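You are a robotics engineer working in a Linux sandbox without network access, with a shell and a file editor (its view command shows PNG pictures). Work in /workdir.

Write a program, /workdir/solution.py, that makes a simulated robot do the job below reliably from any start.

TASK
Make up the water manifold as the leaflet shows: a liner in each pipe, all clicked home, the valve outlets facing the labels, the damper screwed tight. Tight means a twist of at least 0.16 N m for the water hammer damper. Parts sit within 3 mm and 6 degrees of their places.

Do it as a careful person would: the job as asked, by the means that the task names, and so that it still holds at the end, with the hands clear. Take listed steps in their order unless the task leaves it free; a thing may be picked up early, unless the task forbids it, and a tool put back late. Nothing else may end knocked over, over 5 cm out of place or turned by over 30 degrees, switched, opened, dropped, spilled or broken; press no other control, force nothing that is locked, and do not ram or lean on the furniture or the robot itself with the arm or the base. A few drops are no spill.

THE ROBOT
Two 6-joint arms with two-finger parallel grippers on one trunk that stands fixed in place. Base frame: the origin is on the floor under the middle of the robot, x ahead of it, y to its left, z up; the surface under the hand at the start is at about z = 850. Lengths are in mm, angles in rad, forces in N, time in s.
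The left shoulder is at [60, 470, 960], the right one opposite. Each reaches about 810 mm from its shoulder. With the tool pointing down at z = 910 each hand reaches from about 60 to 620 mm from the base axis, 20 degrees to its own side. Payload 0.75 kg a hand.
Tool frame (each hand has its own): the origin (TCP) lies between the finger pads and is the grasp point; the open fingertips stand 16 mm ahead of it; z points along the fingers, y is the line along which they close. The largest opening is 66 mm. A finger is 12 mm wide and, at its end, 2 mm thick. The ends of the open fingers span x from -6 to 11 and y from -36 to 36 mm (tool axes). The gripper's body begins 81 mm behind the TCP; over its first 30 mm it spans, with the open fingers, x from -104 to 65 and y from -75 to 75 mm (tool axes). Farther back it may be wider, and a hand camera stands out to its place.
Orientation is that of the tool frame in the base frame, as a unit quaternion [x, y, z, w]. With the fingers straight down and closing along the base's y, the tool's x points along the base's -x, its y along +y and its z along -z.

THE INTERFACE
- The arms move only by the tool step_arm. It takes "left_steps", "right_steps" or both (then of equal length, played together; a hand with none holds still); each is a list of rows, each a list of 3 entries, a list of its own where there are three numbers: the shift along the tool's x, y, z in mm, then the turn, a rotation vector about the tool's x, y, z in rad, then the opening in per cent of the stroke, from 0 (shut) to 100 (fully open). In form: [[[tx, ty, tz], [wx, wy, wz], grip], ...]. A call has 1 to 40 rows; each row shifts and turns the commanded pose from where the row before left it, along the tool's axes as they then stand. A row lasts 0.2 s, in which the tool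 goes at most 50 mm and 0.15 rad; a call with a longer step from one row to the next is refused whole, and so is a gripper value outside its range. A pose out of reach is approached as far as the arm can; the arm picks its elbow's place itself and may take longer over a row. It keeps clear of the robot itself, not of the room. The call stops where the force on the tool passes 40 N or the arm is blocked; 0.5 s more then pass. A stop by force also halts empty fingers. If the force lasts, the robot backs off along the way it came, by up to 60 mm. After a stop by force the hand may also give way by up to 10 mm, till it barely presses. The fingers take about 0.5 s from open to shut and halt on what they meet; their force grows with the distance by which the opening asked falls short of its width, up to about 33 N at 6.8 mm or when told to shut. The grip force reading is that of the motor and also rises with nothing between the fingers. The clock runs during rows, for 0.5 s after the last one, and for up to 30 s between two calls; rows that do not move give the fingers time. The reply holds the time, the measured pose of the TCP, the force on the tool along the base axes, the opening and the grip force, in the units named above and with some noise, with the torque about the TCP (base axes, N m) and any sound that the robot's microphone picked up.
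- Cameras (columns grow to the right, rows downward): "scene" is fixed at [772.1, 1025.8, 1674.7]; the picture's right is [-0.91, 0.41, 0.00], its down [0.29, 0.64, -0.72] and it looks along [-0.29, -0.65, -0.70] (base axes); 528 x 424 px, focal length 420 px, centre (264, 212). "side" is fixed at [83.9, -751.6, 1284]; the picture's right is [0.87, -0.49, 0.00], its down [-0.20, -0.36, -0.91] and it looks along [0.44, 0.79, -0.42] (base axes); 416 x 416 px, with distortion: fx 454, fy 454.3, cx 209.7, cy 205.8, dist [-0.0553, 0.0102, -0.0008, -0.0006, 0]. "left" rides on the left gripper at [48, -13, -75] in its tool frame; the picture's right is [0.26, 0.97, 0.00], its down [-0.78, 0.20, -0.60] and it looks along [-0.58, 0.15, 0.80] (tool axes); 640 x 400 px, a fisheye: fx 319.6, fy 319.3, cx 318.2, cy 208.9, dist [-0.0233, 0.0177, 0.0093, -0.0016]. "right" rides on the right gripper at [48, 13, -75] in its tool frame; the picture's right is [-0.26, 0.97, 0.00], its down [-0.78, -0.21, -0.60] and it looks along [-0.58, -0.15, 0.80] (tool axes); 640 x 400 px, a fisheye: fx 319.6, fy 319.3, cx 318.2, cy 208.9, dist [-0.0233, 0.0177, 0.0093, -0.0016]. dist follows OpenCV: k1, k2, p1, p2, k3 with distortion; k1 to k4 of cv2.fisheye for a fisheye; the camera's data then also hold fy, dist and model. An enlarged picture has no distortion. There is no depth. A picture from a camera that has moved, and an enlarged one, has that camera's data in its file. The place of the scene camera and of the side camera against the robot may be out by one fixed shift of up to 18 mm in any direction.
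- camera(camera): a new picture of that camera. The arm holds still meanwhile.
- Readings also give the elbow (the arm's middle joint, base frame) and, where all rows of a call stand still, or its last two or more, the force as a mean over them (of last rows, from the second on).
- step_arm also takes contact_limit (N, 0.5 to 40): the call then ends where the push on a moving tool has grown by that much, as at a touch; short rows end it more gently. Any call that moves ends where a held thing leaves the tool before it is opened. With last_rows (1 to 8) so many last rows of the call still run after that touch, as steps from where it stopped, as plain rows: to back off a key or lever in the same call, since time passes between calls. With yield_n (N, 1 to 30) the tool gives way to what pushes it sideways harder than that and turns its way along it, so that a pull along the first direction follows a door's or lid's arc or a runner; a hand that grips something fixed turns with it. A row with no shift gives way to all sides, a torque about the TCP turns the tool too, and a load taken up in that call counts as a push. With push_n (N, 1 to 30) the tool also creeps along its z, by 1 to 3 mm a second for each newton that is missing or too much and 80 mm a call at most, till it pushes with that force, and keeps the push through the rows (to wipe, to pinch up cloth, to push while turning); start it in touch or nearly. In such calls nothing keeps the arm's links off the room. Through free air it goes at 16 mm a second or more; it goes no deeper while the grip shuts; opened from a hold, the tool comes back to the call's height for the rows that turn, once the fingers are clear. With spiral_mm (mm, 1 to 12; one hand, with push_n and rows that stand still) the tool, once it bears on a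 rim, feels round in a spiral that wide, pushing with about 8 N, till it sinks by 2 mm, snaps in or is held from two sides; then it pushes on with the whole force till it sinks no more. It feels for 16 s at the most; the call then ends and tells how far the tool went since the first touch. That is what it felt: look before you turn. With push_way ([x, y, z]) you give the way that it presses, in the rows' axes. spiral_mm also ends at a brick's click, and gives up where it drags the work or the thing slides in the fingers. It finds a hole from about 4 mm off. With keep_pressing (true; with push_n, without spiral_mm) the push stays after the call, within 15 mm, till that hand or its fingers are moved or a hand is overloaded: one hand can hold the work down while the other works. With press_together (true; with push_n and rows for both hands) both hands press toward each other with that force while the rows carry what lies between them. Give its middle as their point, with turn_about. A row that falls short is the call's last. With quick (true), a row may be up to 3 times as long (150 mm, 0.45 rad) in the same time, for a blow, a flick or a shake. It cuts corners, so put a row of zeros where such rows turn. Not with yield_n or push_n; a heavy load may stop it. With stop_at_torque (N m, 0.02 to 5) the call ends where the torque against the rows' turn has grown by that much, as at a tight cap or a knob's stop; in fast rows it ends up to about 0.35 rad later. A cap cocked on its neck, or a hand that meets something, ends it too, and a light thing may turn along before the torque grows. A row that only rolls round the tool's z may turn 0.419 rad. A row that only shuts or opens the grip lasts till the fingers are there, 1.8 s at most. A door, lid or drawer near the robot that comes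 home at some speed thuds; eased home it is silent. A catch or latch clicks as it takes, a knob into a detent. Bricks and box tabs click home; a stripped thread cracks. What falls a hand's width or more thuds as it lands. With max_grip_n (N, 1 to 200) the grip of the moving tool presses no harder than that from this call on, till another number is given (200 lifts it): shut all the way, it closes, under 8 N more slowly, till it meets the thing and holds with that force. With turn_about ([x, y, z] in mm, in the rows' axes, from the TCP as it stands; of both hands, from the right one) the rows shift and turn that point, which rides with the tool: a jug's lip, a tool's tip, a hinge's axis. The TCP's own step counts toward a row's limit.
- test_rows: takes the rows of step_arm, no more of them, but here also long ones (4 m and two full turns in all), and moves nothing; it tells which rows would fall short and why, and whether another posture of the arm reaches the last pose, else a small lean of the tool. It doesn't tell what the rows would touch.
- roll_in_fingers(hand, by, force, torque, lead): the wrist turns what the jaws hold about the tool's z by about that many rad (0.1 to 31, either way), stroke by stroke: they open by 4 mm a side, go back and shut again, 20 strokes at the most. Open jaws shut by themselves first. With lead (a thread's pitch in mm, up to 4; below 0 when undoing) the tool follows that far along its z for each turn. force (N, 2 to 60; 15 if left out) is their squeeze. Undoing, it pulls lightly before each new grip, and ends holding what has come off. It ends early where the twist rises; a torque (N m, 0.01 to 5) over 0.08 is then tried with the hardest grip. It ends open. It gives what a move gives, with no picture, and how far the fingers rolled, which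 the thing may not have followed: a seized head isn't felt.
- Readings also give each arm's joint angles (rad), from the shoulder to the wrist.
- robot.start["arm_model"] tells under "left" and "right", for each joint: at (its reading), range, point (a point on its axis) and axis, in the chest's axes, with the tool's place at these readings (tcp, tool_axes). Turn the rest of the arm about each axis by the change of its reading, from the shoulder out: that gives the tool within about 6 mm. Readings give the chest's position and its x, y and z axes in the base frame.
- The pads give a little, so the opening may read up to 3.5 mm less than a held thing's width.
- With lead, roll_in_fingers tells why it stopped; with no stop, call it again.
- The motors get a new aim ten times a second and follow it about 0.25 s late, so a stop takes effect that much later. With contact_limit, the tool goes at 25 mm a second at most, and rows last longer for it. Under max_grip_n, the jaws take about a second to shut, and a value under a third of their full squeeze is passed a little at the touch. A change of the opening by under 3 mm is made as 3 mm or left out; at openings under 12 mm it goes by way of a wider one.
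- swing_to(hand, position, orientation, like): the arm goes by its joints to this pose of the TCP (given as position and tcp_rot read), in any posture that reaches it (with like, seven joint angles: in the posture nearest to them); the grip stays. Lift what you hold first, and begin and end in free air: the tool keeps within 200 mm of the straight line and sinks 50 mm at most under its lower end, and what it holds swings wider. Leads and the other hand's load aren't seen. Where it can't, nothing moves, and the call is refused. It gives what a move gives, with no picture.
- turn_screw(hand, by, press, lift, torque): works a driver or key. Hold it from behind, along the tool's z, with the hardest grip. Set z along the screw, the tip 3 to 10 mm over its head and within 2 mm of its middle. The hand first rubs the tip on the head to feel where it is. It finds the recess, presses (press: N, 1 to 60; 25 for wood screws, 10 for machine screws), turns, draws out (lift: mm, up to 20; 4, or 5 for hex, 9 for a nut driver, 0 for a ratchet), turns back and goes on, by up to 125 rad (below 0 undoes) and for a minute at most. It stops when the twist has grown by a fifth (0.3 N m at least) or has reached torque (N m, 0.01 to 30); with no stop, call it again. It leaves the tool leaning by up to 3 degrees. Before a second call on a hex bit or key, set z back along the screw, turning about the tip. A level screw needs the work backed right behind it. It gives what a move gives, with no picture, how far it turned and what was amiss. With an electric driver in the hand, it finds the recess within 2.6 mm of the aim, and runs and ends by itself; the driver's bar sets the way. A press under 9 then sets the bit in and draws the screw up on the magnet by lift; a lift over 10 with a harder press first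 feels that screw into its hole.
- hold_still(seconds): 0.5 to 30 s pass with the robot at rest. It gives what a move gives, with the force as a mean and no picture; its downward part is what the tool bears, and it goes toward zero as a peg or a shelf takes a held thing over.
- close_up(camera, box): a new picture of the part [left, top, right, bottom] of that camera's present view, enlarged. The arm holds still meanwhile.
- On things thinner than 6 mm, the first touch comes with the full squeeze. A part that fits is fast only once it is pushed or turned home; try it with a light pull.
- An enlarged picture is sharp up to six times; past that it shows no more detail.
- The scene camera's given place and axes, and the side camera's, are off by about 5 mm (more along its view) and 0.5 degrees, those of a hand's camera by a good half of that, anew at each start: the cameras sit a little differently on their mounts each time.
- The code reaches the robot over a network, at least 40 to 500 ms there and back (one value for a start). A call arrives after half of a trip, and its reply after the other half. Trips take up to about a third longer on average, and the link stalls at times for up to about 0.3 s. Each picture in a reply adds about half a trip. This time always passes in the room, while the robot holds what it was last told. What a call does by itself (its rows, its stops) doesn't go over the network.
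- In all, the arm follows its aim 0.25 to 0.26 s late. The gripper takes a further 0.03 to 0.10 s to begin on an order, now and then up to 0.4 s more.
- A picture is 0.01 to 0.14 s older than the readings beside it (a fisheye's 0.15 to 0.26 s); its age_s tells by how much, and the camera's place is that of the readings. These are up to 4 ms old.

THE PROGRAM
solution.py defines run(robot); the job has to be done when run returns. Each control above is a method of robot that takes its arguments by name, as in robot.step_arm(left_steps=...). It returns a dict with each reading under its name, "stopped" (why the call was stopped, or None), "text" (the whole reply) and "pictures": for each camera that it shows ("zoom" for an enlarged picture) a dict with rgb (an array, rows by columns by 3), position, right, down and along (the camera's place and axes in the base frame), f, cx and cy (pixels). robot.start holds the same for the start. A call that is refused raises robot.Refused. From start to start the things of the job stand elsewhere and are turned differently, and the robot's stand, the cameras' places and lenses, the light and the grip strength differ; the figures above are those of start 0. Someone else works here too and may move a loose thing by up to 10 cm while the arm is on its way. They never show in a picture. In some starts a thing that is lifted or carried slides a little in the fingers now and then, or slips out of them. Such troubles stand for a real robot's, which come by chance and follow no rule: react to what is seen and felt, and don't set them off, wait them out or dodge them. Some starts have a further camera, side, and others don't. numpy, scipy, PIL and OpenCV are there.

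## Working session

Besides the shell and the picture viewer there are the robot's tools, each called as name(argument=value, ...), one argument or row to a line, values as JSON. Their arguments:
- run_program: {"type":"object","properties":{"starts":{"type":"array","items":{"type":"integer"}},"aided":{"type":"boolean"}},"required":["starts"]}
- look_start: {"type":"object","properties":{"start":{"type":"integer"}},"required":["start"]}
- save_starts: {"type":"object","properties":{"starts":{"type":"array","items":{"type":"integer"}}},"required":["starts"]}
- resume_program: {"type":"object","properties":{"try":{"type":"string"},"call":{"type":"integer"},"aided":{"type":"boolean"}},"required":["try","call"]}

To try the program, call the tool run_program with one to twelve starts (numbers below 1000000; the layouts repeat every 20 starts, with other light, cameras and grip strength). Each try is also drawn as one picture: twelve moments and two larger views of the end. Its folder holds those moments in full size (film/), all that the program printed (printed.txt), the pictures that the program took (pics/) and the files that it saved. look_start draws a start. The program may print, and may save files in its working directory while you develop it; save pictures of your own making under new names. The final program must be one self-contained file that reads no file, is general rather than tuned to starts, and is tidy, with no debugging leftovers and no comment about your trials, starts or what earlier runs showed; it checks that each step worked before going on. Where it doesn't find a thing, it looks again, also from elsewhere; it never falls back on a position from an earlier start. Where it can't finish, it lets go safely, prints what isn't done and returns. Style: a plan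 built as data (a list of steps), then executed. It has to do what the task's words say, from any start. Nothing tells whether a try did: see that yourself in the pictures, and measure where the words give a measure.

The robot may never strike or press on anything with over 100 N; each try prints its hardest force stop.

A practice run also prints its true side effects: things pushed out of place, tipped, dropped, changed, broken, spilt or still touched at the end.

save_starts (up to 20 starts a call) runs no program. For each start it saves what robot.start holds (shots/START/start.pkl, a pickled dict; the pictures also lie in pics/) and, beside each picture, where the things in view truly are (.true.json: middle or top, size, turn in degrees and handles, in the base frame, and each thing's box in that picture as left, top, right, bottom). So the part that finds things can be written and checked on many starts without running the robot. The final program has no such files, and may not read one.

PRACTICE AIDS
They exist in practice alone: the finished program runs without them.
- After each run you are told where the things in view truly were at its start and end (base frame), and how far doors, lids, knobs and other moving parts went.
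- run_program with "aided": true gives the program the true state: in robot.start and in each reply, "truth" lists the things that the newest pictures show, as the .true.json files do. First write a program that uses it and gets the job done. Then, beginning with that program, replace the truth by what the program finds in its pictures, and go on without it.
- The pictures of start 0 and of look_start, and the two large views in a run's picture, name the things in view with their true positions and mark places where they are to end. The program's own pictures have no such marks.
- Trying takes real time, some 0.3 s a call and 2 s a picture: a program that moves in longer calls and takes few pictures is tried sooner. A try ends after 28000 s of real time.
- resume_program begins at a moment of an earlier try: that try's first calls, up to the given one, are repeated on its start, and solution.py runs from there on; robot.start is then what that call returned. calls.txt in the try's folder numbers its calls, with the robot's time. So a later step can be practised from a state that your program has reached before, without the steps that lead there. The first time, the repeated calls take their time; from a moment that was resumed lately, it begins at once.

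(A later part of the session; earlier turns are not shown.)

```bash
cd /workdir; cat src/c_shapes.py src/d_bench.py
```

```text
# ---------------------------------------------------------------- shapes

# Tone of each material (see View.tones) against that of the bench's wood, and how far it can be relied on.
WOOD_HUE = vec(0.27, 0.52)
MATERIALS = {
    "wood": (vec(0, 0, 0), 1.0),
    "white": (vec(0.25, -0.25, -0.5), 1.0),
    "grey": (vec(-0.45, -0.3, -0.6), 0.9),
    "steel": (vec(-0.1, -0.3, -0.6), 0.6),
    "mirror": (vec(-0.3, 0, 0), 0.2),
    "brass": (vec(-0.3, 0.4, 1.6), 0.8),
    "dark": (vec(-1.2, -0.3, -0.5), 0.9),
    "bore": (vec(-0.8, 0.7, 1.2), 0.8),
    "red": (vec(-0.5, 2.6, 0.6), 1.0),
    "blue": (vec(-0.4, -1.3, -2.4), 1.0),
    "green": (vec(-0.4, -1.9, -0.2), 1.0),
    "yellow": (vec(-0.1, 0, 1.5), 1.0),
}


def cue(inner, outer):
    """What an edge from one material to another should look like; outer None is any background."""
    if outer is None:
        return 0.4 * cue(inner, "wood")
    (first, a), (second, b) = MATERIALS[inner], MATERIALS[outer]
    return unit(second - first) * min(a, b)


class Turned:
    """A solid of revolution. Its profile runs (height, radius, material from there on) from foot to top."""

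    def __init__(self, profile, place=np.eye(4), rough=(), creases=()):
        self.place = place
        self.creases = set(creases)     # rings that show although the material is the same on both sides
        self.height, self.radius = np.array([p[:2] for p in profile], float).T
        self.materials = [p[2] for p in profile[:-1]]
        self.rough = set(rough)         # faces that are not truly round and give no outline
        self.normals = unit(np.c_[np.diff(self.height), -np.diff(self.radius)])     # (radial, axial)

    def blocks(self, points, eye):
        """Whether the solid lies between each point and the eye (both in the part's frame)."""
        back = inverse(self.place)
        p, d = carry(back, points)[:, None], unit(carry(back, eye) - carry(back, points))[:, None]
        z0, z1, r0, r1 = self.height[:-1], self.height[1:], self.radius[:-1], self.radius[1:]
        flat = np.abs(z1 - z0) < 1e-6
        slope = (r1 - r0) / np.where(flat, 1, z1 - z0)
        here, rate = r0 + slope * (p[..., 2] - z0), slope * d[..., 2]
        a = (d[..., :2] ** 2).sum(-1) - rate ** 2
        b = (p[..., :2] * d[..., :2]).sum(-1) - here * rate
        root = b ** 2 - a * ((p[..., :2] ** 2).sum(-1) - here ** 2)
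        hit = np.zeros(root.shape, bool)
        for sign in (-1, 1):
            t = (-b + sign * np.sqrt(np.maximum(root, 0))) / np.where(np.abs(a) < 1e-9, 1e-9, a)
            z = p[..., 2] + t * d[..., 2]
            hit |= ~flat & (root > 0) & (t > 0) & ((z - z0) * (z - z1) < 0)
        t = (z0 - p[..., 2]) / np.where(np.abs(d[..., 2]) < 1e-9, 1e-9, d[..., 2])
        reach = np.linalg.norm(p[..., :2] + t[..., None] * d[..., :2], axis=-1)
        return (hit | flat & (t > 0) & ((reach - r0) * (reach - r1) < 0)).any(1)

    def edges(self, eye, behind, pitch):
        """Outline and material borders as seen from the eye, hidden or not, with a lift off the surface."""
        eye = carry(inverse(self.place), eye)
        rows = []
        for i, (radial, axial) in enumerate(self.normals):
            z0, z1, r0, r1 = *self.height[i:i + 2], *self.radius[i:i + 2]
            cosine = (radial * r0 + axial * (z0 - eye[2])) / (radial * math.hypot(*eye[:2]) + 1e-9)
            if i in self.rough or radial < 0.1 or abs(cosine) >= 1:
                continue
            count = int(math.hypot(z1 - z0, r1 - r0) / pitch)
            share = (np.arange(count)[:, None] + 0.5) / max(count, 1)
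            for sign in (-1, 1):
                a = heading(eye) + sign * math.acos(cosine)
                out = vec(math.cos(a), math.sin(a), 0)
                line, normal = out * (r1 - r0) + Z * (z1 - z0), out * radial + Z * axial
                rows.append(np.c_[out * r0 + Z * z0 + share * line,
                                  np.tile(np.r_[line, normal, cue(self.materials[i], behind), normal], (count, 1))])
        for i in range(1, len(self.normals)):
            if i in self.rough or i - 1 in self.rough:
                continue
            a = np.arange(0.05, 2 * math.pi, pitch / self.radius[i])
            out = np.c_[np.cos(a), np.sin(a), 0 * a]
            ring = out * self.radius[i] + Z * self.height[i]
            lower, upper = (out * n[0] + Z * n[1] for n in self.normals[i - 1:i + 1])
            sight = unit(eye - ring)
            front, then = (lower * sight).sum(1) > 0.03, (upper * sight).sum(1) > 0.03
            before, after = self.materials[i - 1:i + 1]
            onward = np.cross(upper + lower, np.cross(Z, out))
            hollow = min(self.normals[i - 1][0], self.normals[i][0]) < -0.1
            convex = self.normals[i - 1][0] * self.normals[i][1] - self.normals[i - 1][1] * self.normals[i][0] > 0
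            cases = [(front & then & (before != after or i in self.creases), onward, cue(before, after)),
                     (front & ~then & convex, upper + lower, cue(before, after if hollow else behind)),
                     (~front & then & convex, upper + lower, cue(after, before if hollow else behind))]
            for keep, outward, look in cases:
                rows.append(np.c_[ring, np.cross(Z, out), outward, np.tile(look, (len(a), 1)), unit(upper + lower)][keep])
        rows = np.vstack(rows)
        axes = self.place[:3, :3].T
        return carry(self.place, rows[:, :3]), rows[:, 3:6] @ axes, rows[:, 6:9] @ axes, rows[:, 9:12], rows[:, 12:] @ axes

    def skin(self, pitch):
        """Points spread over the surface, with their normals and materials."""
        points, normals, names = [], [], []
        for i, (radial, axial) in enumerate(self.normals):
            z0, z1, r0, r1 = *self.height[i:i + 2], *self.radius[i:i + 2]
            count = round(math.hypot(z1 - z0, r1 - r0) / pitch)
            for share in (np.arange(count) + 0.5) / max(count, 1):
                r = r0 + share * (r1 - r0)
                a = np.arange(0, 2 * math.pi, pitch / r)
                out = np.c_[np.cos(a), np.sin(a), 0 * a]
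                points.append(out * r + Z * (z0 + share * (z1 - z0)))
                normals.append(out * radial + Z * axial)
                names += [self.materials[i]] * len(a)
        return carry(self.place, np.vstack(points)), np.vstack(normals) @ self.place[:3, :3].T, np.array(names)


class Prism:
    """A regular prism between two heights, with a corner toward +x."""

    def __init__(self, low, high, corner, sides, material):
        self.low, self.high, self.sides, self.material = low, high, sides, material
        self.corners = circle(np.zeros(3), corner, sides)
        self.faces = unit(self.corners + np.roll(self.corners, -1, 0))
        self.planes = np.r_[np.c_[self.faces, np.full(sides, corner * math.cos(math.pi / sides))],
                            [(0, 0, 1, high), (0, 0, -1, -low)]]

    def blocks(self, points, eye):
        return crosses(self.planes, eye, points)

    def edges(self, eye, behind, pitch):
        rows, count = [], self.sides
        front = self.planes[:, :3] @ eye > self.planes[:, 3]
        for i, (corner, onward) in enumerate(zip(self.corners, np.roll(self.corners, -1, 0) - self.corners)):
            low, high = corner + Z * self.low, corner + Z * self.high
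            for start, line, other in ((low, high - low, (i - 1) % count), (high, onward, count), (low, onward, count + 1)):
                if front[i] != front[other] or front[i] and self.material == "brass":
                    lift = unit(self.planes[i, :3] + self.planes[other, :3])
                    look = cue(self.material, behind) * (front[i] != front[other])
                    share = np.linspace(0.1, 0.9, int(norm(line) / pitch))[:, None]
                    rows.append(np.c_[start + share * line, np.tile(np.r_[line, lift, look, lift], (len(share), 1))])
        return np.split(np.vstack(rows), 5, axis=1)

    def skin(self, pitch):
        u, v = np.mgrid[0.1:1:0.2, self.low + pitch / 2:self.high:pitch].reshape(2, -1, 1)
        points = [a * (1 - u) + b * u + Z * v for a, b in zip(self.corners, np.roll(self.corners, -1, 0))]
        return np.vstack(points), np.repeat(self.faces, len(u), 0), np.full(self.sides * len(u), self.material)


class Block:
    """A box that hides what is in it or behind it."""

    def __init__(self, low, high):
        self.low, self.high = vec(*low), vec(*high)
        self.planes = np.c_[np.r_[np.eye(3), -np.eye(3)], np.r_[self.high, -self.low]]

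    def hides(self, points, eye):
        return crosses(self.planes, eye, points)


def crosses(planes, eye, points):
    """Whether the line from the eye to each point passes through the convex solid n . p <= d."""
    rate = (points - eye) @ planes[:, :3].T
    t = (planes[:, 3] - planes[:, :3] @ eye) / np.where(np.abs(rate) < 1e-9, 1e-9, rate)
    return np.where(rate < 0, t, 0).max(1, initial=0) < np.where(rate >= 0, t, 1).min(1, initial=1)


class Shape:
    """Solids in one frame: the origin is the middle of the foot, z points to the top."""

    def __init__(self, *solids, behind="wood", pitch=1.3):
        self.solids, self.behind, self.pitch = solids, behind, pitch
        self.length, self.radius = solids[0].height.max(), solids[0].radius.max()
        self.middle = Z * self.length / 2
        self.sunk = -1.0    # what lies under this height is out of sight
        self.skin = [np.concatenate(part) for part in zip(*(s.skin(1.6) for s in solids))]
        names, counts = np.unique(self.skin[2][self.skin[2] != "dark"], return_counts=True)
        self.colour = names[np.argmax(counts)]
        sides = [solid.sides for solid in solids if isinstance(solid, Prism)]
        self.spins = [k * 2 * math.pi / sides[0] / 3 for k in range(3)] if sides else [0.0]

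    def aloft(self):
        """The same shape against an unknown background."""
        other = copy.copy(self)
        other.behind = None
        return other

    def above(self, height):
        """The same shape standing in a hole of that depth."""
        other = copy.copy(self)
        other.sunk, other.skin = height, [part[self.skin[0][:, 2] > height] for part in self.skin]
        other.middle = Z * (height + self.length) / 2
        return other

    def hides(self, points, eye):
        return np.any([solid.blocks(points, eye) for solid in self.solids], axis=0)

    def edges(self, eye):
        parts = zip(*(solid.edges(eye, self.behind, self.pitch) for solid in self.solids))
        points, tangents, outwards, cues, lifts = (np.concatenate(part) for part in parts)
        seen = ~self.hides(points + 0.08 * lifts, eye) & (points[:, 2] > self.sunk)
        return points[seen], tangents[seen], outwards[seen], cues[seen]


FINGERTIP = 16.0
# A finger as planes (n, d) with n . p <= d inside, in tool axes with y counted outward from the pad.
FINGER = np.array([(0, 0, 1, 17.2), (0, -1, -0.07, -0.1), (0, 1, 0.47, 10.0), (0, 1, 0, 27.5),
                   (-1, 0, 0.42, 12.0), (1, 0, 0.33, 13.6), (0, 0, -1, 72.0)])


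def behind_fingers(eye, points, opening):
    """Whether a finger lies between the eye and each point (tool axes)."""
    return np.any([crosses(FINGER, eye * (1, sign, 1) - Y * opening / 2, points * (1, sign, 1) - Y * opening / 2)
                   for sign in (1, -1)], axis=0)


MARK = 22.4             # a pipe has a thick line this far from its foot
LINER_FLANGE = 1.7


def pipe_shape(length, colour, lined=False):
    wall = [(0.6, 0, "dark"), (0.6, 5.65, colour), (0, 6.2, colour), (0, 6.9, colour), (0.6, 7.5, colour),
            (MARK - 0.7, 7.5, "dark"), (MARK + 0.7, 7.5, colour), (length - 0.6, 7.5, colour)]
    if lined:
        top = length + LINER_FLANGE
        return Shape(Turned(wall + [(length, 7.05, "mirror"), (top, 7.05, "mirror"), (top, 4.25, "dark"), (top, 0, None)],
                            creases=[9]), behind=None, pitch=1.0)
    return Shape(Turned(wall + [(length, 6.9, colour), (length, 6.2, colour), (length - 0.6, 5.65, "dark"),
                                (length - 0.6, 0, None)]), pitch=1.0)


def wheel_shape(colour):
    return Shape(Turned([(0, 0, "dark"), (0, 3.4, colour), (0, 8, colour), (10, 8, colour), (10, 15.2, colour),
                         (11.7, 16.1, colour), (20.8, 16.1, colour), (22.7, 15.2, colour), (22.7, 0, None)],
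                        rough=[5], creases=[2, 7]), Prism(11.7, 20.8, 17, 10, colour))


SOCKET = [(20, 0, "dark"), (20, 7.65, "dark"), (1.2, 7.65, "white"), (0, 9.2, "white"), (0, 12.3, "white"),
          (3, 12.9, "white"), (14, 12.9, "white"), (17, 12.4, "white")]
OUTLET_HEIGHT = 34.8
SHAPES = {
    "damper": Shape(Turned([(0, 0, "brass"), (0, 6.5, "brass"), (1, 7.4, "brass"), (12, 7.4, "brass"), (22, 7.4, "brass"),
                            (22, 12.3, "mirror"), (27, 16, "mirror"), (74.5, 16, "mirror"), (81, 12.6, "mirror"),
                            (84, 5.5, "mirror"), (84, 0, None)]), Prism(12, 22, 13.86, 6, "brass")),
    "short pipe": pipe_shape(84, "grey"),
    "long pipe": pipe_shape(128, "grey"),
    "pipe stub": pipe_shape(58, "red"),
    "liner": Shape(Turned([(0, 0, "mirror"), (0, 4.4, "mirror"), (1.6, 5.25, "mirror"), (25, 5.25, "mirror"),
                           (25, 7.05, "mirror"), (26.7, 7.05, "steel"), (26.7, 4.25, "dark"), (26.7, 0, None)]), pitch=0.8),
    "stop end": Shape(Turned(SOCKET + [(27.9, 12.4, "white"), (31.9, 8.8, "white"), (31.9, 0, None)], creases=[9])),
    "valve": Shape(Turned(SOCKET + [(45.9, 12.4, "white"), (49.9, 8.8, "white"), (49.9, 3.2, "brass"),
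                                    (59.8, 3.2, "brass"), (61.3, 2.2, "brass"), (61.3, 0, None)], creases=[9]),
                   Turned([(8, 0, "white"), (8, 8.45, "white"), (19.3, 8.45, "brass"), (19.3, 10.3, "brass"),
                           (29.2, 10.3, "brass"), (29.2, 6.5, "dark"), (29.2, 0, None)],
                          frame(turn(Y * math.pi / 2), Z * OUTLET_HEIGHT))),
    "blue wheel": wheel_shape("blue"),
    "green wheel": wheel_shape("green"),
    "yellow wheel": wheel_shape("yellow"),
}
LINED = {kind: pipe_shape(SHAPES[kind].length, SHAPES[kind].colour, True) for kind in SHAPES if "pipe" in kind}

PORT_PITCH = 60.0
PORT_TOP = 75.0
LABEL_AT = vec(-44.0, 0, 18.2)
LABEL_HALF = vec(7.5, 25.0, 0)
PORTS = {"sink": 2, "washer": 1, "dishes": 0, "spare": -1, "damper": -2}
LABEL_COLOURS = {"sink": "blue", "washer": "green", "dishes": "yellow", "spare": "white", "damper": "white"}


class Manifold:
    """The labels and port mouths. The origin is on the bench under the middle port, the labels lie toward -x."""

    middle = vec(-20, 0, 45)
    board, body = Block((-56, -165, 0), (40, 165, 19)), Block((-18, -158, 0), (18, 158, 76))

    def __init__(self):
        rows = []
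        for name, index in PORTS.items():
            for across, along, count in ((X, Y, 24), (-X, Y, 24), (Y, X, 8), (-Y, X, 8)):
                share = np.linspace(-0.9, 0.9, count)[:, None]
                points = LABEL_AT + Y * index * PORT_PITCH + (across + along * share) * LABEL_HALF
                rows.append(np.c_[points, np.tile(np.r_[along, across, cue(LABEL_COLOURS[name], "wood")], (count, 1))])
        self.labels = np.vstack(rows)
        collet = [(60, 12.5, "brass"), (72, 12.5, "brass"), (72, 11.55, "white"), (75, 11.55, "white"),
                  (75, 9.2, "white"), (73.8, 7.65, "white"), (72, 7.65, "bore"), (60, 7.65, None)]
        self.collet = Shape(Turned(collet, rough=[0]), behind=None, pitch=1.8)
        boss = [(60, 13.5, "brass"), (73.3, 13.5, "brass"), (74, 12.9, "brass"), (74, 9.2, "brass"), (72.5, 7.65, "bore"),
                (60, 7.65, None)]
        self.boss = Shape(Turned(boss, rough=[0], creases=[1, 2, 3]), behind=None, pitch=1.8)

    def edges(self, eye):
        parts = [np.split(self.labels, 4, axis=1)]
        for index in (2, 1, 0, -1):
            points, *rest = self.collet.edges(eye - Y * index * PORT_PITCH)
            parts.append([points + Y * index * PORT_PITCH, *rest])
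        return [np.concatenate(part) for part in zip(*parts)]


class Leaflet:
    """The page on its stand. The origin is its lower right corner, it runs along +y and leans back toward +x."""

    SLOPE = vec(148, 0, 268)    # from the lower edge to the upper one
    WIDTH = 440.0
    middle = SLOPE / 2
    foot = Block((0, 0, 0), (192, WIDTH, 5))

    def __init__(self):
        self.steps = [self.foot] + [Block((x - 4, 0, 0), (x + 4, self.WIDTH, 8 + x * self.SLOPE[2] / self.SLOPE[0]))
                                    for x in range(0, 152, 4)]
        up, share = unit(self.SLOPE), np.linspace(0.02, 0.98, 70)[:, None]
        self.rows = np.vstack([np.c_[start + share * line, np.tile(np.r_[line, out, cue("white", behind)], (len(share), 1))]
                               for start, line, out, behind in ((0, self.SLOPE, -Y, None), (0, Y * 240, -up, "wood"),
                                                                (self.SLOPE, Y * 240, up, None))])

    def edges(self, eye):
        return np.split(self.rows, 4, axis=1)

    def hides(self, points, eye):
        front = unit(np.cross(self.SLOPE, Y))
        return crosses(np.array([(*front, 3), (*-front, 9), (0, -1, 0, 3), (0, 1, 0, self.WIDTH), (0, 0, -1, 0),
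                                 (0, 0, 1, self.SLOPE[2])]), eye, points) | self.foot.hides(points, eye)


# ---------------------------------------------------------------- what stands in the way

def box_points(low, high, pitch):
    """Points on the faces of a box."""
    grid = np.stack(np.meshgrid(*(np.linspace(a, b, max(2, round((b - a) / pitch) + 1)) for a, b in zip(low, high))), -1)
    points = grid.reshape(-1, 3)
    return points[((points == low) | (points == high)).any(1)]


def finger_points():
    rows = []
    for z in (16, 12, 8, 4, 0, -5, -10, -16, -22, -30, -38, -46, -56, -68):
        back = FINGERTIP - z
        for x in np.linspace(max(-3.5 - 0.42 * back, -30), min(7 + 0.3 * back, 27), 3 + int(back) // 14):
            rows += [(x, y, z) for y in np.linspace(0.07 * back, min(1 + 0.47 * back, 26), 2 + int(back) // 25)]
    return np.array(rows)


FINGER_POINTS = finger_points()
BODY_POINTS = np.vstack([box_points((-42, -78, -100), (28, 78, -72), 11),      # rail
                         box_points((38, -28, -94), (65, 28, -68), 10),        # camera
                         box_points((-122, -26, -140), (-42, 26, -94), 13),    # bracket opposite the camera
                         box_points((-40, -36, -230), (28, 36, -100), 24)])    # wrist


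def hand_points(opening):
    finger = FINGER_POINTS + Y * opening / 2
    return np.vstack([finger, finger * (1, -1, 1), BODY_POINTS])


class Relief:
    """How high things stand over each spot of the bench."""

    CELL = 2.0
    CORNER = vec(-100, -900)

    def __init__(self, level):
        self.level = level
        self.heights = np.full((550, 950), level, np.float32)

    def copy(self):
        other = Relief(self.level)
        other.heights = self.heights.copy()
        return other

    def cells(self, points):
        index = np.rint((np.asarray(points)[..., :2] - self.CORNER) / self.CELL).astype(int)
        return np.clip(index[..., 0], 0, 549), np.clip(index[..., 1], 0, 949)

    def add_points(self, points):
        np.maximum.at(self.heights, self.cells(points), points[:, 2].astype(np.float32))

    def add_slab(self, corners, top, outside=False):
        mask = np.zeros(self.heights.shape, np.uint8)
        cv2.fillPoly(mask, [np.c_[self.cells(corners)[::-1]].astype(np.int32)], 1)
        covered = (mask > 0) != outside
        self.heights[covered] = np.maximum(self.heights[covered], top)

    def add_block(self, block, pose):
        (x0, y0, _), (x1, y1, top) = block.low, block.high
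        self.add_slab(carry(pose, [(x0, y0, 0), (x1, y0, 0), (x1, y1, 0), (x0, y1, 0)]), pose[2, 3] + top)

    def merged(self, other):
        both = self.copy()
        np.maximum(both.heights, other.heights, out=both.heights)
        return both

    def grown(self, margin, rise=0.0):
        """The relief with everything on the bench wider by the margin and higher by the rise."""
        other, size = Relief(self.level), 2 * round(margin / self.CELL) + 1
        other.heights = cv2.dilate(self.heights, cv2.getStructuringElement(cv2.MORPH_ELLIPSE, (size, size)))
        other.heights[other.heights > self.level + 1] += rise
        return other

    def gap(self, points):
        """The least height of the points over what is under them."""
        return float((points[..., 2] - self.heights[self.cells(points)]).min())

    def hits(self, points):
        """How many of the points lie in something that stands on the bench."""
        heights = self.heights[self.cells(points)]
        return int(((points[..., 2] < heights) & (heights > self.level + 1)).sum())
```

```bash
cd /workdir; cat src/e_arm.py src/f_calibration.py
```

```text
# ---------------------------------------------------------------- one arm

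STROKE = 66.0
STILL = np.zeros(6)
STIFFNESS = vec(43, 265, 227, 10, 37, 10) * 1000    # of the soft joints, N mm a radian


class Arm:
    """An arm with its camera. Poses are true ones: the readings corrected by the calibration."""

    def __init__(self, robot, side, readings):
        self.robot, self.side, self.readings = robot, side, readings
        self.chain = Chain(robot.start, side)
        self.offsets = np.zeros(6)      # true joint angles less the read ones
        self.twist = np.zeros(6)        # true seat of the camera against the told one
        self.lens = robot.start["pictures"][side]
        self.seat = inverse(self.told) @ View(self.lens).told
        self.grip = 100.0               # the opening asked for, in per cent
        self.wood = None                # tone of the bench in this camera
        self.held = None
        self.held_width = 0.0
        self.snaps = 0                  # heard so far while this arm moved

    def read(self, name):
        return self.readings[f"{self.side}_{name}"]

    def call(self, control, **arguments):
        reply = getattr(self.robot, control)(**arguments)
        self.readings.update({k: v for k, v in reply.items() if k != "pictures"})
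        self.snaps += any(line.startswith("heard") and "snap" in line for line in reply["text"].splitlines())
        return reply

    @property
    def told(self):
        return frame(Rotation.from_quat(self.read("tcp_rot")).as_matrix(), self.read("position"))

    @property
    def told_joints(self):
        return np.array(self.read("joint angles"))[Chain.JOINTS]

    @property
    def joints(self):
        return self.told_joints + self.offsets

    @property
    def pose(self):
        return self.correction(self.told_joints) @ self.told

    @property
    def opening(self):
        return self.read("opening")

    @property
    def push(self):
        """The upward force on the tool, the joints' friction included."""
        return self.read("contact_force")[2]

    @property
    def mount(self):
        return self.seat @ from_twist(self.twist)

    def still_holds(self):
        return self.opening > 0.55 * self.held_width

    def load_points(self):
        return [] if self.held is None else [carry(self.held.seat, self.held.shape.skin[0][::7])]

    def points_at(self, joints, body):
        """Where the body's points (tool axes) and the forearm would be at these joint angles."""
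        pose, _, points = self.chain.links(joints)
        forearm = np.linspace(points[2], points[4], 12)[:, None] + 40 * np.array([X, -X, Y, -Y, -Z])
        return np.vstack([carry(pose, body), forearm.reshape(-1, 3)])

    def correction(self, told_joints):
        return self.chain.pose(told_joints + self.offsets) @ inverse(self.chain.pose(told_joints))

    def reach(self, goal):
        """Joint angles for the goal with the elbow up and the wrist bent, clear of the joints' ends, or None."""
        joints = self.chain.guess(goal)
        if joints is None or not self.comfortable(joints):
            return None
        return joints

    def comfortable(self, joints):
        inside = np.all((joints > self.chain.low + 0.12) & (joints < self.chain.high - 0.12))
        return bool(inside and joints[2] > 0.33 and joints[4] > 0.22)

    def strain(self, joints):
        """A cost for postures in which the arm is stretched or its wrist is far from the middle of its range."""
        return (0.25 * abs(joints[4] - 1.2) + 0.1 * abs(joints[3]) + 0.05 * abs(joints[5]) + max(0, abs(joints[5]) - 2.6)
                + max(0, 0.8 - joints[2]) + max(0, 0.5 - joints[4]))

    # -- pictures

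    def lens_view(self, tool=None):
        """The wide view's geometry with the tool at the given pose."""
        view = View(self.lens, (self.pose if tool is None else tool) @ self.mount)
        view.hand = (view.pose @ inverse(self.mount), self.opening)
        return view

    def place_view(self, view):
        view.pose = self.correction(view.joints) @ view.told @ from_twist(self.twist)
        view.hand = (view.pose @ inverse(self.mount), view.opening)
        return view

    def picture(self, points=None, border=0.0):
        """A wide picture, or an enlarged one of the given points and border mm around them."""
        if points is None:
            picture = self.call("camera", camera=self.side)["pictures"][self.side]
        else:
            lens = self.lens_view()
            pixels = lens.project(points)
            border = max(border * lens.scale_at(np.mean(points, 0)), 24 - np.ptp(pixels, axis=0).max() / 2)
            low = np.clip(pixels.min(0) - border, 0, lens.size - 40)
            high = np.clip(pixels.max(0) + border, low + 40, lens.size)
            picture = self.call("close_up", camera=self.side, box=[int(v) for v in (*low, *high)])["pictures"]["zoom"]
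        view = View(picture)
        view.arm, view.joints, view.opening = self, self.told_joints, self.opening
        return self.place_view(view)

    # -- motion

    def play(self, rows, **options):
        """Send rows (twists of the tool); the reply of the last call made."""
        steps = [[row[3:].tolist(), row[:3].tolist(), self.grip] for row in rows]
        for first in range(0, len(steps), 40):
            reply = self.call("step_arm", **{f"{self.side}_steps": steps[first:first + 40]}, **options)
            if reply["stopped"]:
                break
        return reply

    def rows_through(self, waypoints, speed):
        """Rows that take the arm by its joints through the waypoints, starting and ending gently."""
        here, joints = self.told, self.told_joints
        error = here @ inverse(self.chain.pose(joints))
        path = [joints] + [w - self.offsets for w in waypoints]
        dense = np.vstack([np.linspace(a, b, 2 + int(np.abs(b - a).max() / 0.02))[:-1] for a, b in zip(path, path[1:])] + [path[-1]])
        poses = [error @ self.chain.pose(q) for q in dense]
        steps = np.array([to_twist(inverse(a) @ b) for a, b in zip(poses, poses[1:])])
        effort = np.maximum(np.linalg.norm(steps[:, 3:], axis=1) / speed, np.linalg.norm(steps[:, :3], axis=1) / 0.135)
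        along = np.r_[0, np.cumsum(effort + 1e-9)]
        count = math.ceil(along[-1] + (1 if along[-1] > 1 else 0))
        shares = np.r_[0.5, np.ones(count - 2), 0.5] if count > 2 else np.ones(count)
        marks = np.cumsum(shares) / shares.sum() * along[-1]
        stops = [here] + [error @ self.chain.pose([np.interp(m, along, column) for column in dense.T]) for m in marks]
        return [to_twist(inverse(a) @ b) for a, b in zip(stops, stops[1:])]

    def follow(self, waypoints, speed):
        return self.play(self.rows_through(waypoints, speed) + [STILL])

    def line_to(self, goal):
        """Waypoints along the straight line to the goal, or None where it leaves the arm's reach."""
        start, joints, waypoints = self.pose, self.joints, []
        for share in np.linspace(0, 1, 2 + int(norm(goal[:3, 3] - start[:3, 3]) / 12))[1:]:
            joints = self.chain.solve(blend(start, goal, share), joints)
            if joints is None:
                return None
            waypoints.append(joints)
        return waypoints

    def glide(self, goal, speed=25.0):
        """Go straight to the goal through what should be free air."""
        waypoints = self.line_to(goal)
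        if waypoints is None:
            raise Trouble("out of reach")
        if self.follow(waypoints, speed)["stopped"]:
            raise Trouble(f"the {self.side} hand was stopped")

    def rise(self, height, speed=20.0):
        """Go up by that height, or as far as the arm can."""
        for share in (1, 0.7, 0.4):
            if self.line_to(shifted(self.pose, Z * height * share)) is not None:
                return self.glide(shifted(self.pose, Z * height * share), speed)

    def miss(self, goal):
        return to_twist(inverse(self.pose) @ goal)

    def settle(self, goal, tolerance=1.0, tries=3):
        """Make up for what the soft joints fall short of the goal."""
        for _ in range(tries):
            short = self.pose[2, 3] - goal[2, 3]
            row = self.miss(shifted(goal, Z * short) if self.push > 7 and 0 < short < 2.5 else goal)
            if norm(row[3:]) < tolerance and norm(row[:3]) < 0.8 * DEG:
                break
            if self.play([row / max(1, norm(row[3:]) / 30, norm(row[:3]) / 0.12)])["stopped"]:
                raise Trouble(f"the {self.side} hand was stopped")

    def give(self, point, force):
        """The row by which the joints give way to that force at the point: it adds the force without leaning aside."""
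        pose, axes, points = self.chain.links(self.joints)
        return to_twist(inverse(pose) @ self.chain.pose(self.joints + np.cross(axes, point - points) @ force / STIFFNESS))

    def relax(self, tip, force=-1.0):
        """Press down with the tip (tool axes) by no more than about that force."""
        if self.push > force + 4:
            self.play([self.give(carry(self.pose, tip), Z * (self.push - force))])

    def aim_opening(self, width):
        self.grip = float(np.clip(100 * width / STROKE, 0, 100))

    def set_opening(self, width):
        self.aim_opening(width)
        self.play([STILL])


# ---------------------------------------------------------------- calibration

BENCH = 850.0       # about; the calibration finds the level


class Calibration:
    """Finds the manifold's pose and each arm's joint and camera errors from views of the manifold."""

    SPREAD = np.r_[[2 * DEG] * 6, [0.3 * DEG] * 3, [2.5] * 3]

    def __init__(self, arms, manifold):
        self.arms, self.manifold, self.sightings = arms, manifold, []

    def add(self, view, fit):
        camera = inverse(fit.pose) @ view.pose
        lever = adjoint(camera)
        noise = 2 * np.linalg.inv(fit.information + spread(10, 50)) + lever @ np.linalg.inv(spread(0.08, 0.2)) @ lever.T
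        seat = inverse(view.arm.chain.pose(view.joints)) @ view.told
        self.sightings.append((view, camera, np.linalg.cholesky(np.linalg.inv(noise)).T, seat))
        self.solve()

    def solve(self):
        def unpack(x):
            errors = dict(zip(self.arms, x[4:].reshape(-1, 12) * self.SPREAD))
            return frame(turn(Z * x[3] * DEG), x[:3]), errors

        def misses(x):
            manifold, errors = unpack(x)
            rows = [x[4:], [(x[2] - BENCH) / 3]]
            for view, camera, weight, seat in self.sightings:
                error = errors[view.arm]
                expected = view.arm.chain.pose(view.joints + error[:6]) @ seat @ from_twist(error[6:])
                rows.append(weight @ to_twist(camera @ inverse(expected) @ manifold))
            return np.concatenate(rows)

        first = np.concatenate([self.manifold[:3, 3], [heading(self.manifold[:3, 0]) / DEG]]
                               + [np.r_[arm.offsets, arm.twist] / self.SPREAD for arm in self.arms])
        self.manifold, errors = unpack(least_squares(misses, first, loss="soft_l1", f_scale=2, ftol=1e-4).x)
        for arm in self.arms:
            arm.offsets, arm.twist = errors[arm][:6], errors[arm][6:]
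```

```bash
cd /workdir; cat src/g_finding.py src/h_workshop.py
```

```text
# ---------------------------------------------------------------- finding things in pictures

MANIFOLD, LEAFLET = Manifold(), Leaflet()
FRONT_EDGE = 190.0      # the bench begins about here
RACK_FLOOR = 6.0        # what stands in the rack stands this much higher


def wood_tone(views):
    """The tone of the bench's wood: the commonest warm colour among the brighter pixels."""
    tones = np.vstack([view.tones(2)[::3, ::3].reshape(-1, 3) for view in views])
    tones = tones[tones[:, 0] > np.percentile(tones[:, 0], 45)]
    tone = np.median(tones, axis=0)
    for width in (0.4, 0.25, 0.15):
        tone = np.median(tones[np.linalg.norm((tones - tone)[:, 1:], axis=1) < width], axis=0)
    return tone


def patches(mask, least):
    """The pixels (column, row) of each connected patch of at least that many."""
    count, labels, stats, _ = cv2.connectedComponentsWithStats(mask.astype(np.uint8))
    return [np.argwhere(labels == i)[:, ::-1] for i in range(1, count) if stats[i, cv2.CC_STAT_AREA] >= least]


def colour_mask(view, material):
    """Where the picture has the hue of a strongly coloured material."""
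    hue, expected = (view.tones(1) - view.arm.wood)[..., 1:], MATERIALS[material][0][1:]
    along = hue @ unit(expected)
    return (along > 0.4 * norm(expected)) & (along > 0.9 * np.linalg.norm(hue, axis=-1))


def closed(mask, size):
    size = 2 * int(size / 2) + 1
    return cv2.morphologyEx(mask.astype(np.uint8), cv2.MORPH_CLOSE, cv2.getStructuringElement(cv2.MORPH_ELLIPSE, (size, size)))


def find_manifold(view):
    """The best fit of the manifold to any blue and green patch that lie as its first two labels do."""
    level = BENCH + LABEL_AT[2]
    scale = view.scale_at(view.on_level(view.size / 2, level))
    blues, greens = ([view.on_level(patch, level).mean(0)
                      for patch in patches(closed(colour_mask(view, colour), 14 * scale), 100 * scale ** 2)]
                     for colour in ("blue", "green"))
    best = Fit(None)
    for blue, green in itertools.product(blues, greens):
        if abs(norm(blue - green) - PORT_PITCH) < 18:
            rotation = turn(Z * (heading(blue - green) - math.pi / 2))
            pose = frame(rotation, (blue + green) / 2 - rotation @ (LABEL_AT + Y * 1.5 * PORT_PITCH))
            for stretch in (-10, 0, 10):
                fit = fit_edges([view], MANIFOLD, shifted(pose, unit(view.eye - green) * stretch), spread(3, 15), 0, 4)
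                best = fit if fit.support * fit.count > best.support * best.count else best
    return best


# The ways in which a part may rest: (tilt of its axis from upright, turn about its axis) in degrees.
RESTS = {"damper": [(90, 0), (0, 0)], "short pipe": [(0, 0), (90, 0)], "long pipe": [(0, 0), (90, 0)],
         "pipe stub": [(90, 0), (0, 0)], "liner": [(0, 0), (86, 0), (180, 0)], "stop end": [(90, 0), (0, 0), (180, 0)],
         "valve": [(90, 86), (90, -86), (0, 0), (90, 180)],
         **{f"{colour} wheel": [(0, 0), (180, 0), (90, 0), (52, 0)] for colour in ("blue", "green", "yellow")}}
LOOKS = ["white", "grey", "steel", "mirror", "dark", "brass", "red", "blue", "green", "yellow"]


def likeness_maps(view, scale):
    """For each of LOOKS, how much each pixel resembles that material."""
    light, hue, wood = view.tones()[..., 0], view.tones()[..., 1:], view.arm.wood[1:]
    dark = np.clip((cv2.blur(light, (int(16 * scale),) * 2) - light) / 0.4, 0, 1)
    vivid = np.linalg.norm(hue, axis=-1)
    neutral = np.clip(1.8 - 2.2 * (hue @ wood) / (wood @ wood), 0, 1) * np.clip(2 - vivid / 0.35, 0, 1)
    maps = {"white": neutral * (1 - dark), "grey": neutral, "steel": neutral, "mirror": neutral, "dark": dark * (0.4 + 0.6 * neutral)}
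    for name in LOOKS[len(maps):]:
        expected = MATERIALS[name][0][1:] + WOOD_HUE
        match = np.clip((hue @ unit(expected) / (vivid + 1e-6) - 0.8) / 0.13, 0, 1)
        maps[name] = match * np.clip((hue - wood) @ unit(expected - wood) / norm(expected - wood) * 3 - 0.5, 0, 1)
    return np.array([maps[name] for name in LOOKS], np.float32)


def probes(shape, pose, eye):
    """Points at which to read likeness maps, which map for each, and weights that add up to 1 for a match."""
    points, normals, names = shape.skin
    eye = carry(inverse(pose), eye)
    sight = unit(eye - points)
    facing = (normals * sight).sum(1)
    mirrors_bench = np.isin(names, ("steel", "mirror")) & ((2 * facing[:, None] * normals - sight) @ pose[2, :3] < 0.25)
    front = np.flatnonzero((facing > 0.4) & ~mirrors_bench)
    front = front[::1 + len(front) // 250]
    front = front[~shape.hides(points[front] + 0.1 * normals[front], eye)]
    rows = []
    for name in np.unique(names[front]):
        some = front[names[front] == name]
        share = facing[some].sum() ** 0.6
        some = some[np.linspace(0, len(some) - 1, min(len(some), 6 + 30 * len(some) // len(front))).astype(int)]
        rows += [(*point, LOOKS.index(name), share / len(some)) for point in points[some]]
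    rows = np.array(rows)
    rows[:, 4] /= rows[:, 4].sum()
    around = circle(np.zeros(3), 1, 12) @ turn_onto(Z, unit(eye - shape.middle)).T
    hull = points[::5][np.argmax(points[::5] @ around.T, axis=0)] + 3 * around
    sides = np.linalg.norm(np.diff(hull, axis=0, append=hull[:1]), axis=1)
    along = np.cumsum(sides) - sides
    border = np.array([np.interp(np.arange(24) * sides.sum() / 24, along, column, period=sides.sum()) for column in hull.T]).T
    own = LOOKS.index("grey" if shape.colour == "white" else shape.colour)
    rows = np.vstack([rows, np.c_[border, np.tile((own, -1 / 24), (24, 1))]])
    return carry(pose, rows[:, :3]), rows[:, 3].astype(int), rows[:, 4]


def likeness(view, maps, probe, shifts):
    """How well the picture's colours match the probes under each shift."""
    points, looks, weights = probe
    pixels = np.clip(np.rint(view.project(points + np.asarray(shifts)[:, None])), 0, view.size - 1).astype(int)
    return maps[looks, pixels[..., 1], pixels[..., 0]] @ weights


def resting(shape, tilt, spin, yaw, spot):
    """The pose of a shape that rests with its middle over the spot."""
    rotation = turn(Z * yaw * DEG) @ turn(Y * tilt * DEG) @ turn(Z * spin * DEG)
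    lowest = (shape.skin[0] @ rotation[2]).min()
    return frame(rotation, spot - np.r_[(rotation @ shape.middle)[:2], lowest])


def showing(kind, pose):
    """The shape of a part as far as it can be counted on to show: a standing pipe's foot is in a hole."""
    return SHAPES[kind].above(24) if "pipe" in kind and pose[2, 2] > 0.9 else SHAPES[kind]


@dataclass(eq=False)
class Sighting:
    kind: str
    pose: np.ndarray
    view: View
    colour: float
    support: float = 0.0

    def __post_init__(self):
        self.shape = showing(self.kind, self.pose)
        self.height = self.middle[2]

    @property
    def quality(self):
        return self.colour * self.support

    @property
    def middle(self):
        return carry(self.pose, self.shape.middle)

    def lifted(self, lift):
        """Where its middle is if it rests that much higher than the bench."""
        ray = self.middle - self.view.eye
        return self.view.eye + ray * (self.height + lift - self.view.eye[2]) / ray[2]

    def belongs_to(self, thing):
        """Whether that thing takes up much of this sighting's place in the picture."""
        if norm(np.cross(thing.middle - self.view.eye, unit(self.middle - self.view.eye))) > 130:
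            return False
        back, eye = inverse(thing.pose), self.view.eye
        beyond = eye + 2 * (carry(self.pose, self.shape.skin[0][::23]) - eye)
        return thing.shape.hides(carry(back, beyond), carry(back, eye)).mean() > 0.3


@dataclass(eq=False)
class Thing:
    kind: str
    pose: np.ndarray
    quality: float = 1.0
    holder: object = None       # the arm that has it
    seat: np.ndarray = None     # its pose in that arm's tool frame
    place: np.ndarray = None    # its pose on the manifold once it has been put there
    snapped: bool = False       # it was heard or felt to be fast
    failures: int = 0           # with the present grip, or at its present spot
    tried: list = field(default_factory=list)       # turns of the hand with which it was offered to its place

    @property
    def shape(self):
        return SHAPES[self.kind]

    @property
    def middle(self):
        return carry(self.pose, self.shape.middle)

    @property
    def points(self):
        return carry(self.pose, self.shape.skin[0])


def colour_matches(view, maps, scale, kind, level):
    """Resting poses at which the picture has the colours of that kind of part, best first."""
    shape, found = SHAPES[kind], []
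    stride, size = max(1, round(scale * shape.radius / 4.5)), int(scale * shape.radius) + 1
    own, wide = (cv2.blur(maps[LOOKS.index(shape.colour)], (k * size, k * size)) for k in (1, 5))
    pixels = np.argwhere(((own > 0.3) & (own > wide + 0.12))[::stride, ::stride])[:, ::-1] * stride
    for tilt, spin in RESTS[kind] if len(pixels) else ():
        rest = resting(shape, tilt, spin, 0, Z * level)
        shown = showing(kind, rest)
        height = carry(rest, shown.middle)[2]
        spots = view.on_level(pixels, height)
        spots = spots[view.sees(spots) & (spots[:, 0] > FRONT_EDGE)] - Z * (height - level)
        turned = tilt % 180 or kind == "valve"
        squares = np.floor(spots[:, :2] / (200 if turned else 40))
        for square in np.unique(squares, axis=0):
            some = spots[(squares == square).all(1)]
            for yaw in range(0, 360, 15 if shape.length > 40 else 20) if turned else [0]:
                pose = resting(shape, tilt, spin, yaw, some.mean(0))
                scores = likeness(view, maps, probes(shown, pose, view.eye), some - some.mean(0))
                found += [(scores[i], shifted(pose, some[i] - some.mean(0)))
                          for i in np.argsort(-scores)[:25] if scores[i] > 0.45]
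    kept = []
    for score, pose in sorted(found, key=lambda match: -match[0]):
        near = [k for k in kept if norm(carry(k.pose, shape.middle) - carry(pose, shape.middle)) < 2.5 * shape.radius]
        if all(np.trace(k.pose[:3, :3].T @ pose[:3, :3]) < 2.3 and k.colour < score + 0.15 for k in near):
            kept.append(Sighting(kind, pose, view, score))
    return kept[:12]


def sight_parts(view, kinds, level):
    """What looks like a part of these kinds in the picture, by colours and then by edges."""
    scale = view.scale_at(view.on_level(view.size / 2, level))
    maps, sightings = likeness_maps(view, scale), []
    for kind in kinds:
        for sighting in colour_matches(view, maps, scale, kind, level):
            prior = spread((1, 1, 8), (5, 5, 3), frame(sighting.pose[:3, :3].T, sighting.shape.middle))
            fit = fit_part([view], sighting.shape, sighting.pose, prior, 3, tries=6 * (kind == "damper"))
            points, _, weights = probe = probes(sighting.shape, fit.pose, view.eye)
            sighting.pose, sighting.support, sighting.colour = fit.pose, fit.support, likeness(view, maps, probe, [np.zeros(3)])[0]
            if sighting.quality > 0.28 and view.sees(points[weights > 0]).mean() > 0.8:
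                sightings.append(sighting)
    return sightings


def agreed(sightings, known):
    """The things that pictures from two directions agree on, and the sightings that nothing accounts for."""
    pairs = []
    for a, b in itertools.combinations(sorted(sightings, key=lambda s: -s.quality), 2):
        if a.kind != b.kind or norm(a.middle - b.middle) > 25 or abs(a.pose[2, 2] - b.pose[2, 2]) > 0.2:
            continue
        if angle(a.middle - a.view.eye, b.middle - b.view.eye) < 7 * DEG or a.pose[:3, 2] @ b.pose[:3, 2] < 0.85:
            continue
        lifts = (RACK_FLOOR,) if a.shape.sunk > 0 else (0, RACK_FLOOR, MANIFOLD.board.high[2])
        lift = min(lifts, key=lambda h: norm(a.lifted(h) - b.lifted(h)) + 0.2 * h)
        if norm(a.lifted(lift) - b.lifted(lift)) < (4.5 if a.view.arm is b.view.arm else 7):
            pose = shifted(a.pose, (a.lifted(lift) + b.lifted(lift)) / 2 - a.middle)
            pairs.append((a, b, Thing(a.kind, pose, (a.quality + b.quality) / 2)))
    things = []
    for a, b, thing in sorted(pairs, key=lambda pair: -pair[2].quality):
        if thing.quality > 0.38 and not any(s.belongs_to(other) for s in (a, b) for other in known + things):
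            things.append(thing)
    return things, [s for s in sightings if not any(s.belongs_to(other) for other in known + things)]


def low_relief(views, level):
    """Low things on the bench, from the height at which the pictures' patterns agree best."""
    relief = Relief(level)
    shape, heights, agreement = relief.heights.shape, np.arange(0, 61, 4.0), []
    patterns = []
    for view in views:
        scale, light = view.scale_at(view.on_level(view.size / 2, level)), view.tones()[..., 0]
        band = cv2.GaussianBlur(light, (0, 0), 1.2 * scale) - cv2.GaussianBlur(light, (0, 0), 4 * scale)
        band /= np.sqrt(cv2.GaussianBlur(band ** 2, (0, 0), 5 * scale) + 0.008 ** 2)
        patterns.append(np.dstack([band, band ** 2, np.ones_like(band)]) * view.past_fingers()[..., None])
    for height in heights:
        total = np.zeros(shape + (3,), np.float32)
        for view, pattern in zip(views, patterns):
            corners = (view.size * [(0, 0), (1, 0), (1, 1), (0, 1)]).astype(np.float32)
            cells = (view.on_level(corners, level + height)[:, :2] - Relief.CORNER) / Relief.CELL
            total += cv2.warpPerspective(pattern, cv2.getPerspectiveTransform(corners, cells[:, ::-1].astype(np.float32)), shape[::-1])
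        summed, squared, count = np.moveaxis(total, 2, 0)
        shared, most = (cv2.GaussianBlur(part * (count > 1.9), (0, 0), 2) for part in (summed ** 2 - squared, (count - 1) * squared))
        agreement.append(shared / (most + 0.3))
    agreement = np.array(agreement)
    best = agreement.max(0)
    raised = (best > 0.6) & (best > agreement[:2].max(0) + 0.2)
    for patch in patches(cv2.morphologyEx(raised.astype(np.uint8), cv2.MORPH_OPEN, np.ones((2, 2))), 24):
        cells = tuple(patch.T[::-1])
        relief.heights[cells] += heights[agreement[(..., *cells)].argmax(0)]
    return relief


def find_leaflet(views, corners):
    """The best fit of the leaflet's stand with its corner near any of the given ones."""
    points, _, outwards, _ = (part[::4] for part in LEAFLET.edges(None))
    whites, guesses = [], []
    for view in views:
        light = view.tones()[..., 0]
        white = likeness_maps(view, 1)[LOOKS.index("grey")] * (light > np.percentile(light, 92) - 0.7)
        whites.append(np.pad(np.where(view.past_fingers(), white, np.nan), 1, constant_values=np.nan))
    for yaw in np.arange(-30, 31, 3) * DEG:
        scores = 0
        for view, white in zip(views, whites):
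            inner, outer = (np.clip(np.rint(view.project(corners[:, None] + (points + side * outwards) @ turn(Z * yaw).T)) + 1,
                                    0, view.size + 1).astype(int) for side in (-7, 7))
            scores += np.nansum(white[inner[..., 1], inner[..., 0]] - white[outer[..., 1], outer[..., 0]], axis=1)
        guesses.append((scores.max(), frame(turn(Z * yaw), corners[scores.argmax()])))
    fits = [fit_edges(views, LEAFLET, pose, spread((0.3, 0.3, 4), (8, 8, 1)), 0, 6)
            for _, pose in sorted(guesses, key=lambda guess: -guess[0])[:4]]
    return max(fits, key=lambda fit: fit.support)


# ---------------------------------------------------------------- the workshop: what is where, and how to move in it

PARKS = {"left": frame(DOWN, (270, 260, 1150)), "right": frame(DOWN, (270, -400, 1150))}
SIGHT = {"left": unit(vec(-0.25, 0.05, 1)), "right": unit(vec(-0.25, -0.05, 1))}    # clear of the fingers, tool axes


class Workshop:
    def __init__(self, robot):
        readings = {k: v for k, v in robot.start.items() if k != "pictures"}
        self.left, self.right = self.arms = [Arm(robot, side, readings) for side in ("left", "right")]
        self.level = BENCH
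        self.manifold = self.leaflet = None
        self.things = []
        self.stacks = {port: [] for port in PORTS}      # what has been put on each port, from the bottom up
        self.last_seen = {}                             # where a part of some kind went missing
        self.clutter = Relief(BENCH)                    # what may stand on the bench besides the known things
        self.clutter.heights[:] = BENCH + 140
        self.clutter.add_slab(np.array([(190, 380), (900, 380), (900, 900), (190, 900)]), BENCH + 270)

    def other(self, arm):
        return self.right if arm is self.left else self.left

    def arm_for(self, spot):
        return self.left if spot[1] > -40 else self.right

    def loose(self, kind):
        return [thing for thing in self.things if thing.kind == kind and thing.place is None and thing.holder is None]

    def move_manifold(self, pose):
        self.manifold = pose
        for thing in itertools.chain(*self.stacks.values()):
            thing.pose = pose @ thing.place

    def lose(self, thing):
        """Forget a thing that is no longer where it was."""
        if thing.holder is not None:
            thing.pose, thing.holder.held = thing.holder.pose @ thing.seat, None
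        self.last_seen[thing.kind] = thing.middle
        for things in (self.things, *self.stacks.values()):
            if thing in things:
                things.remove(thing)

    def screens(self, but=()):
        """The fixtures and fitted parts, which hide what is behind them."""
        screens = [(MANIFOLD.board, self.manifold), (MANIFOLD.body, self.manifold)]
        screens += [(LEAFLET, self.leaflet)] if self.leaflet is not None else []
        return screens + self.stack_screens(but)

    def stack_screens(self, but=()):
        return [(thing.shape, thing.pose) for thing in itertools.chain(*self.stacks.values()) if thing not in but]

    def relief(self, but=()):
        """What is known to stand on the bench."""
        relief = Relief(self.level)
        if self.manifold is not None:
            relief.add_block(MANIFOLD.board, self.manifold)
            relief.add_block(MANIFOLD.body, self.manifold)
        if self.leaflet is not None:
            for block in LEAFLET.steps:
                relief.add_block(block, self.leaflet)
        for thing in self.things:
            if thing.holder is None and thing not in but:
                relief.add_points(thing.points)
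        return relief

    def airspace(self):
        """What a travelling hand stays above."""
        return self.relief().merged(self.clutter).merged(Relief(self.level + 20))

    def crowding(self, but=()):
        """A function that gives a cost for how near the points of a hand come to things."""
        known = self.relief(but)
        zones = [(known.grown(margin, margin / 2), weight) for margin, weight in ((14, 0.3), (9, 1), (5, 2.5), (2, 12))]
        zones += [(self.clutter.grown(margin, margin / 2), weight) for margin, weight in ((8, 0.5), (2, 1.5))]
        return lambda points: sum(weight * math.log1p(zone.hits(points)) / 2 for zone, weight in zones)

    # -- moving

    def route(self, arm, goal, relief):
        """Waypoints up and across to a place over the goal, and from there down to it."""
        body = np.vstack([hand_points(arm.opening), hand_points(arm.grip * STROKE / 100), *arm.load_points()])

        def ladder(joints):
            pose, rungs = arm.chain.pose(joints), [joints]
            for rise in range(18, 270, 18):
                higher = arm.chain.solve(shifted(pose, Z * rise), rungs[-1])
                if higher is None or higher[2] < 0.15 or higher[4] < 0.1:
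                    break
                rungs.append(higher)
            return rungs

        up, down = ladder(arm.joints), ladder(goal)
        for margin in (24, 12, 4):
            grown = relief.grown(margin)
            free = [[i for i, joints in enumerate(rungs) if grown.gap(arm.points_at(joints, body)) > margin] for rungs in (up, down)]
            for first, last in sorted(itertools.product(*free), key=sum):
                across = np.linspace(up[first], down[last], 3 + int(np.abs(up[first] - down[last]).max() / 0.04))
                if all(grown.gap(arm.points_at(joints, body)) > margin - 3 for joints in across[1:-1]):
                    return up[1:first + 1] + [down[last]], down[:last][::-1]
        raise Trouble(f"no free way for the {arm.side} hand")

    def travel(self, arm, goal, relief=None):
        """Take the arm to these joint angles through free air."""
        if goal is None:
            raise Trouble("out of reach")
        speed = 45.0 if arm.held is None else 32.0
        for waypoints in self.route(arm, goal, relief or self.airspace()):
            if waypoints and arm.follow(waypoints, speed)["stopped"]:
                raise Trouble(f"the {arm.side} hand was stopped on its way")

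    def park(self, arm):
        self.travel(arm, arm.reach(PARKS[arm.side]))

    def make_room(self, arm):
        """Move the other arm out of this one's way."""
        other = self.other(arm)
        if (other.pose[1, 3] - PARKS[other.side][1, 3]) * np.sign(PARKS[other.side][1, 3]) < -30:
            self.park(other)

    def viewpoints(self, arm, target, distance, leans, rolls, asides=(0,)):
        """Joint angles, clear of everything, from which the camera sees the target past the fingers."""
        relief, found = self.airspace().grown(16), []
        body = np.vstack([hand_points(STROKE), *arm.load_points()])
        outward = turn(Z * heading(target - arm.chain.points[1]))
        for lean, aside, roll in itertools.product(leans, asides, rolls):
            rotation = outward @ turn(X * aside * DEG) @ turn(-Y * lean * DEG) @ turn(Z * roll * DEG) @ DOWN
            joints = arm.reach(frame(rotation, target - rotation @ (SIGHT[arm.side] * distance + arm.mount[:3, 3])))
            if joints is not None and relief.gap(arm.points_at(joints, body)) > 20:
                found.append(joints)
        return found

    def face(self, arm, target, distance, dislike=lambda sight: angle(sight, -Z), asides=(0,)):
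        """Bring the camera to about that distance from the target, along the line of sight that is least disliked."""
        def cost(joints):
            return dislike(arm.chain.pose(joints)[:3, :3] @ SIGHT[arm.side]) + 0.25 * np.abs(joints - arm.joints).max()

        self.make_room(arm)
        for stretch in (1, 1.25, 1.6):
            choices = self.viewpoints(arm, target, distance * stretch, range(-14, 60, 12), (0, -35, 35, -70, 70), asides)
            if choices:
                return self.travel(arm, min(choices, key=cost))
        raise Trouble("no place to look from")
```

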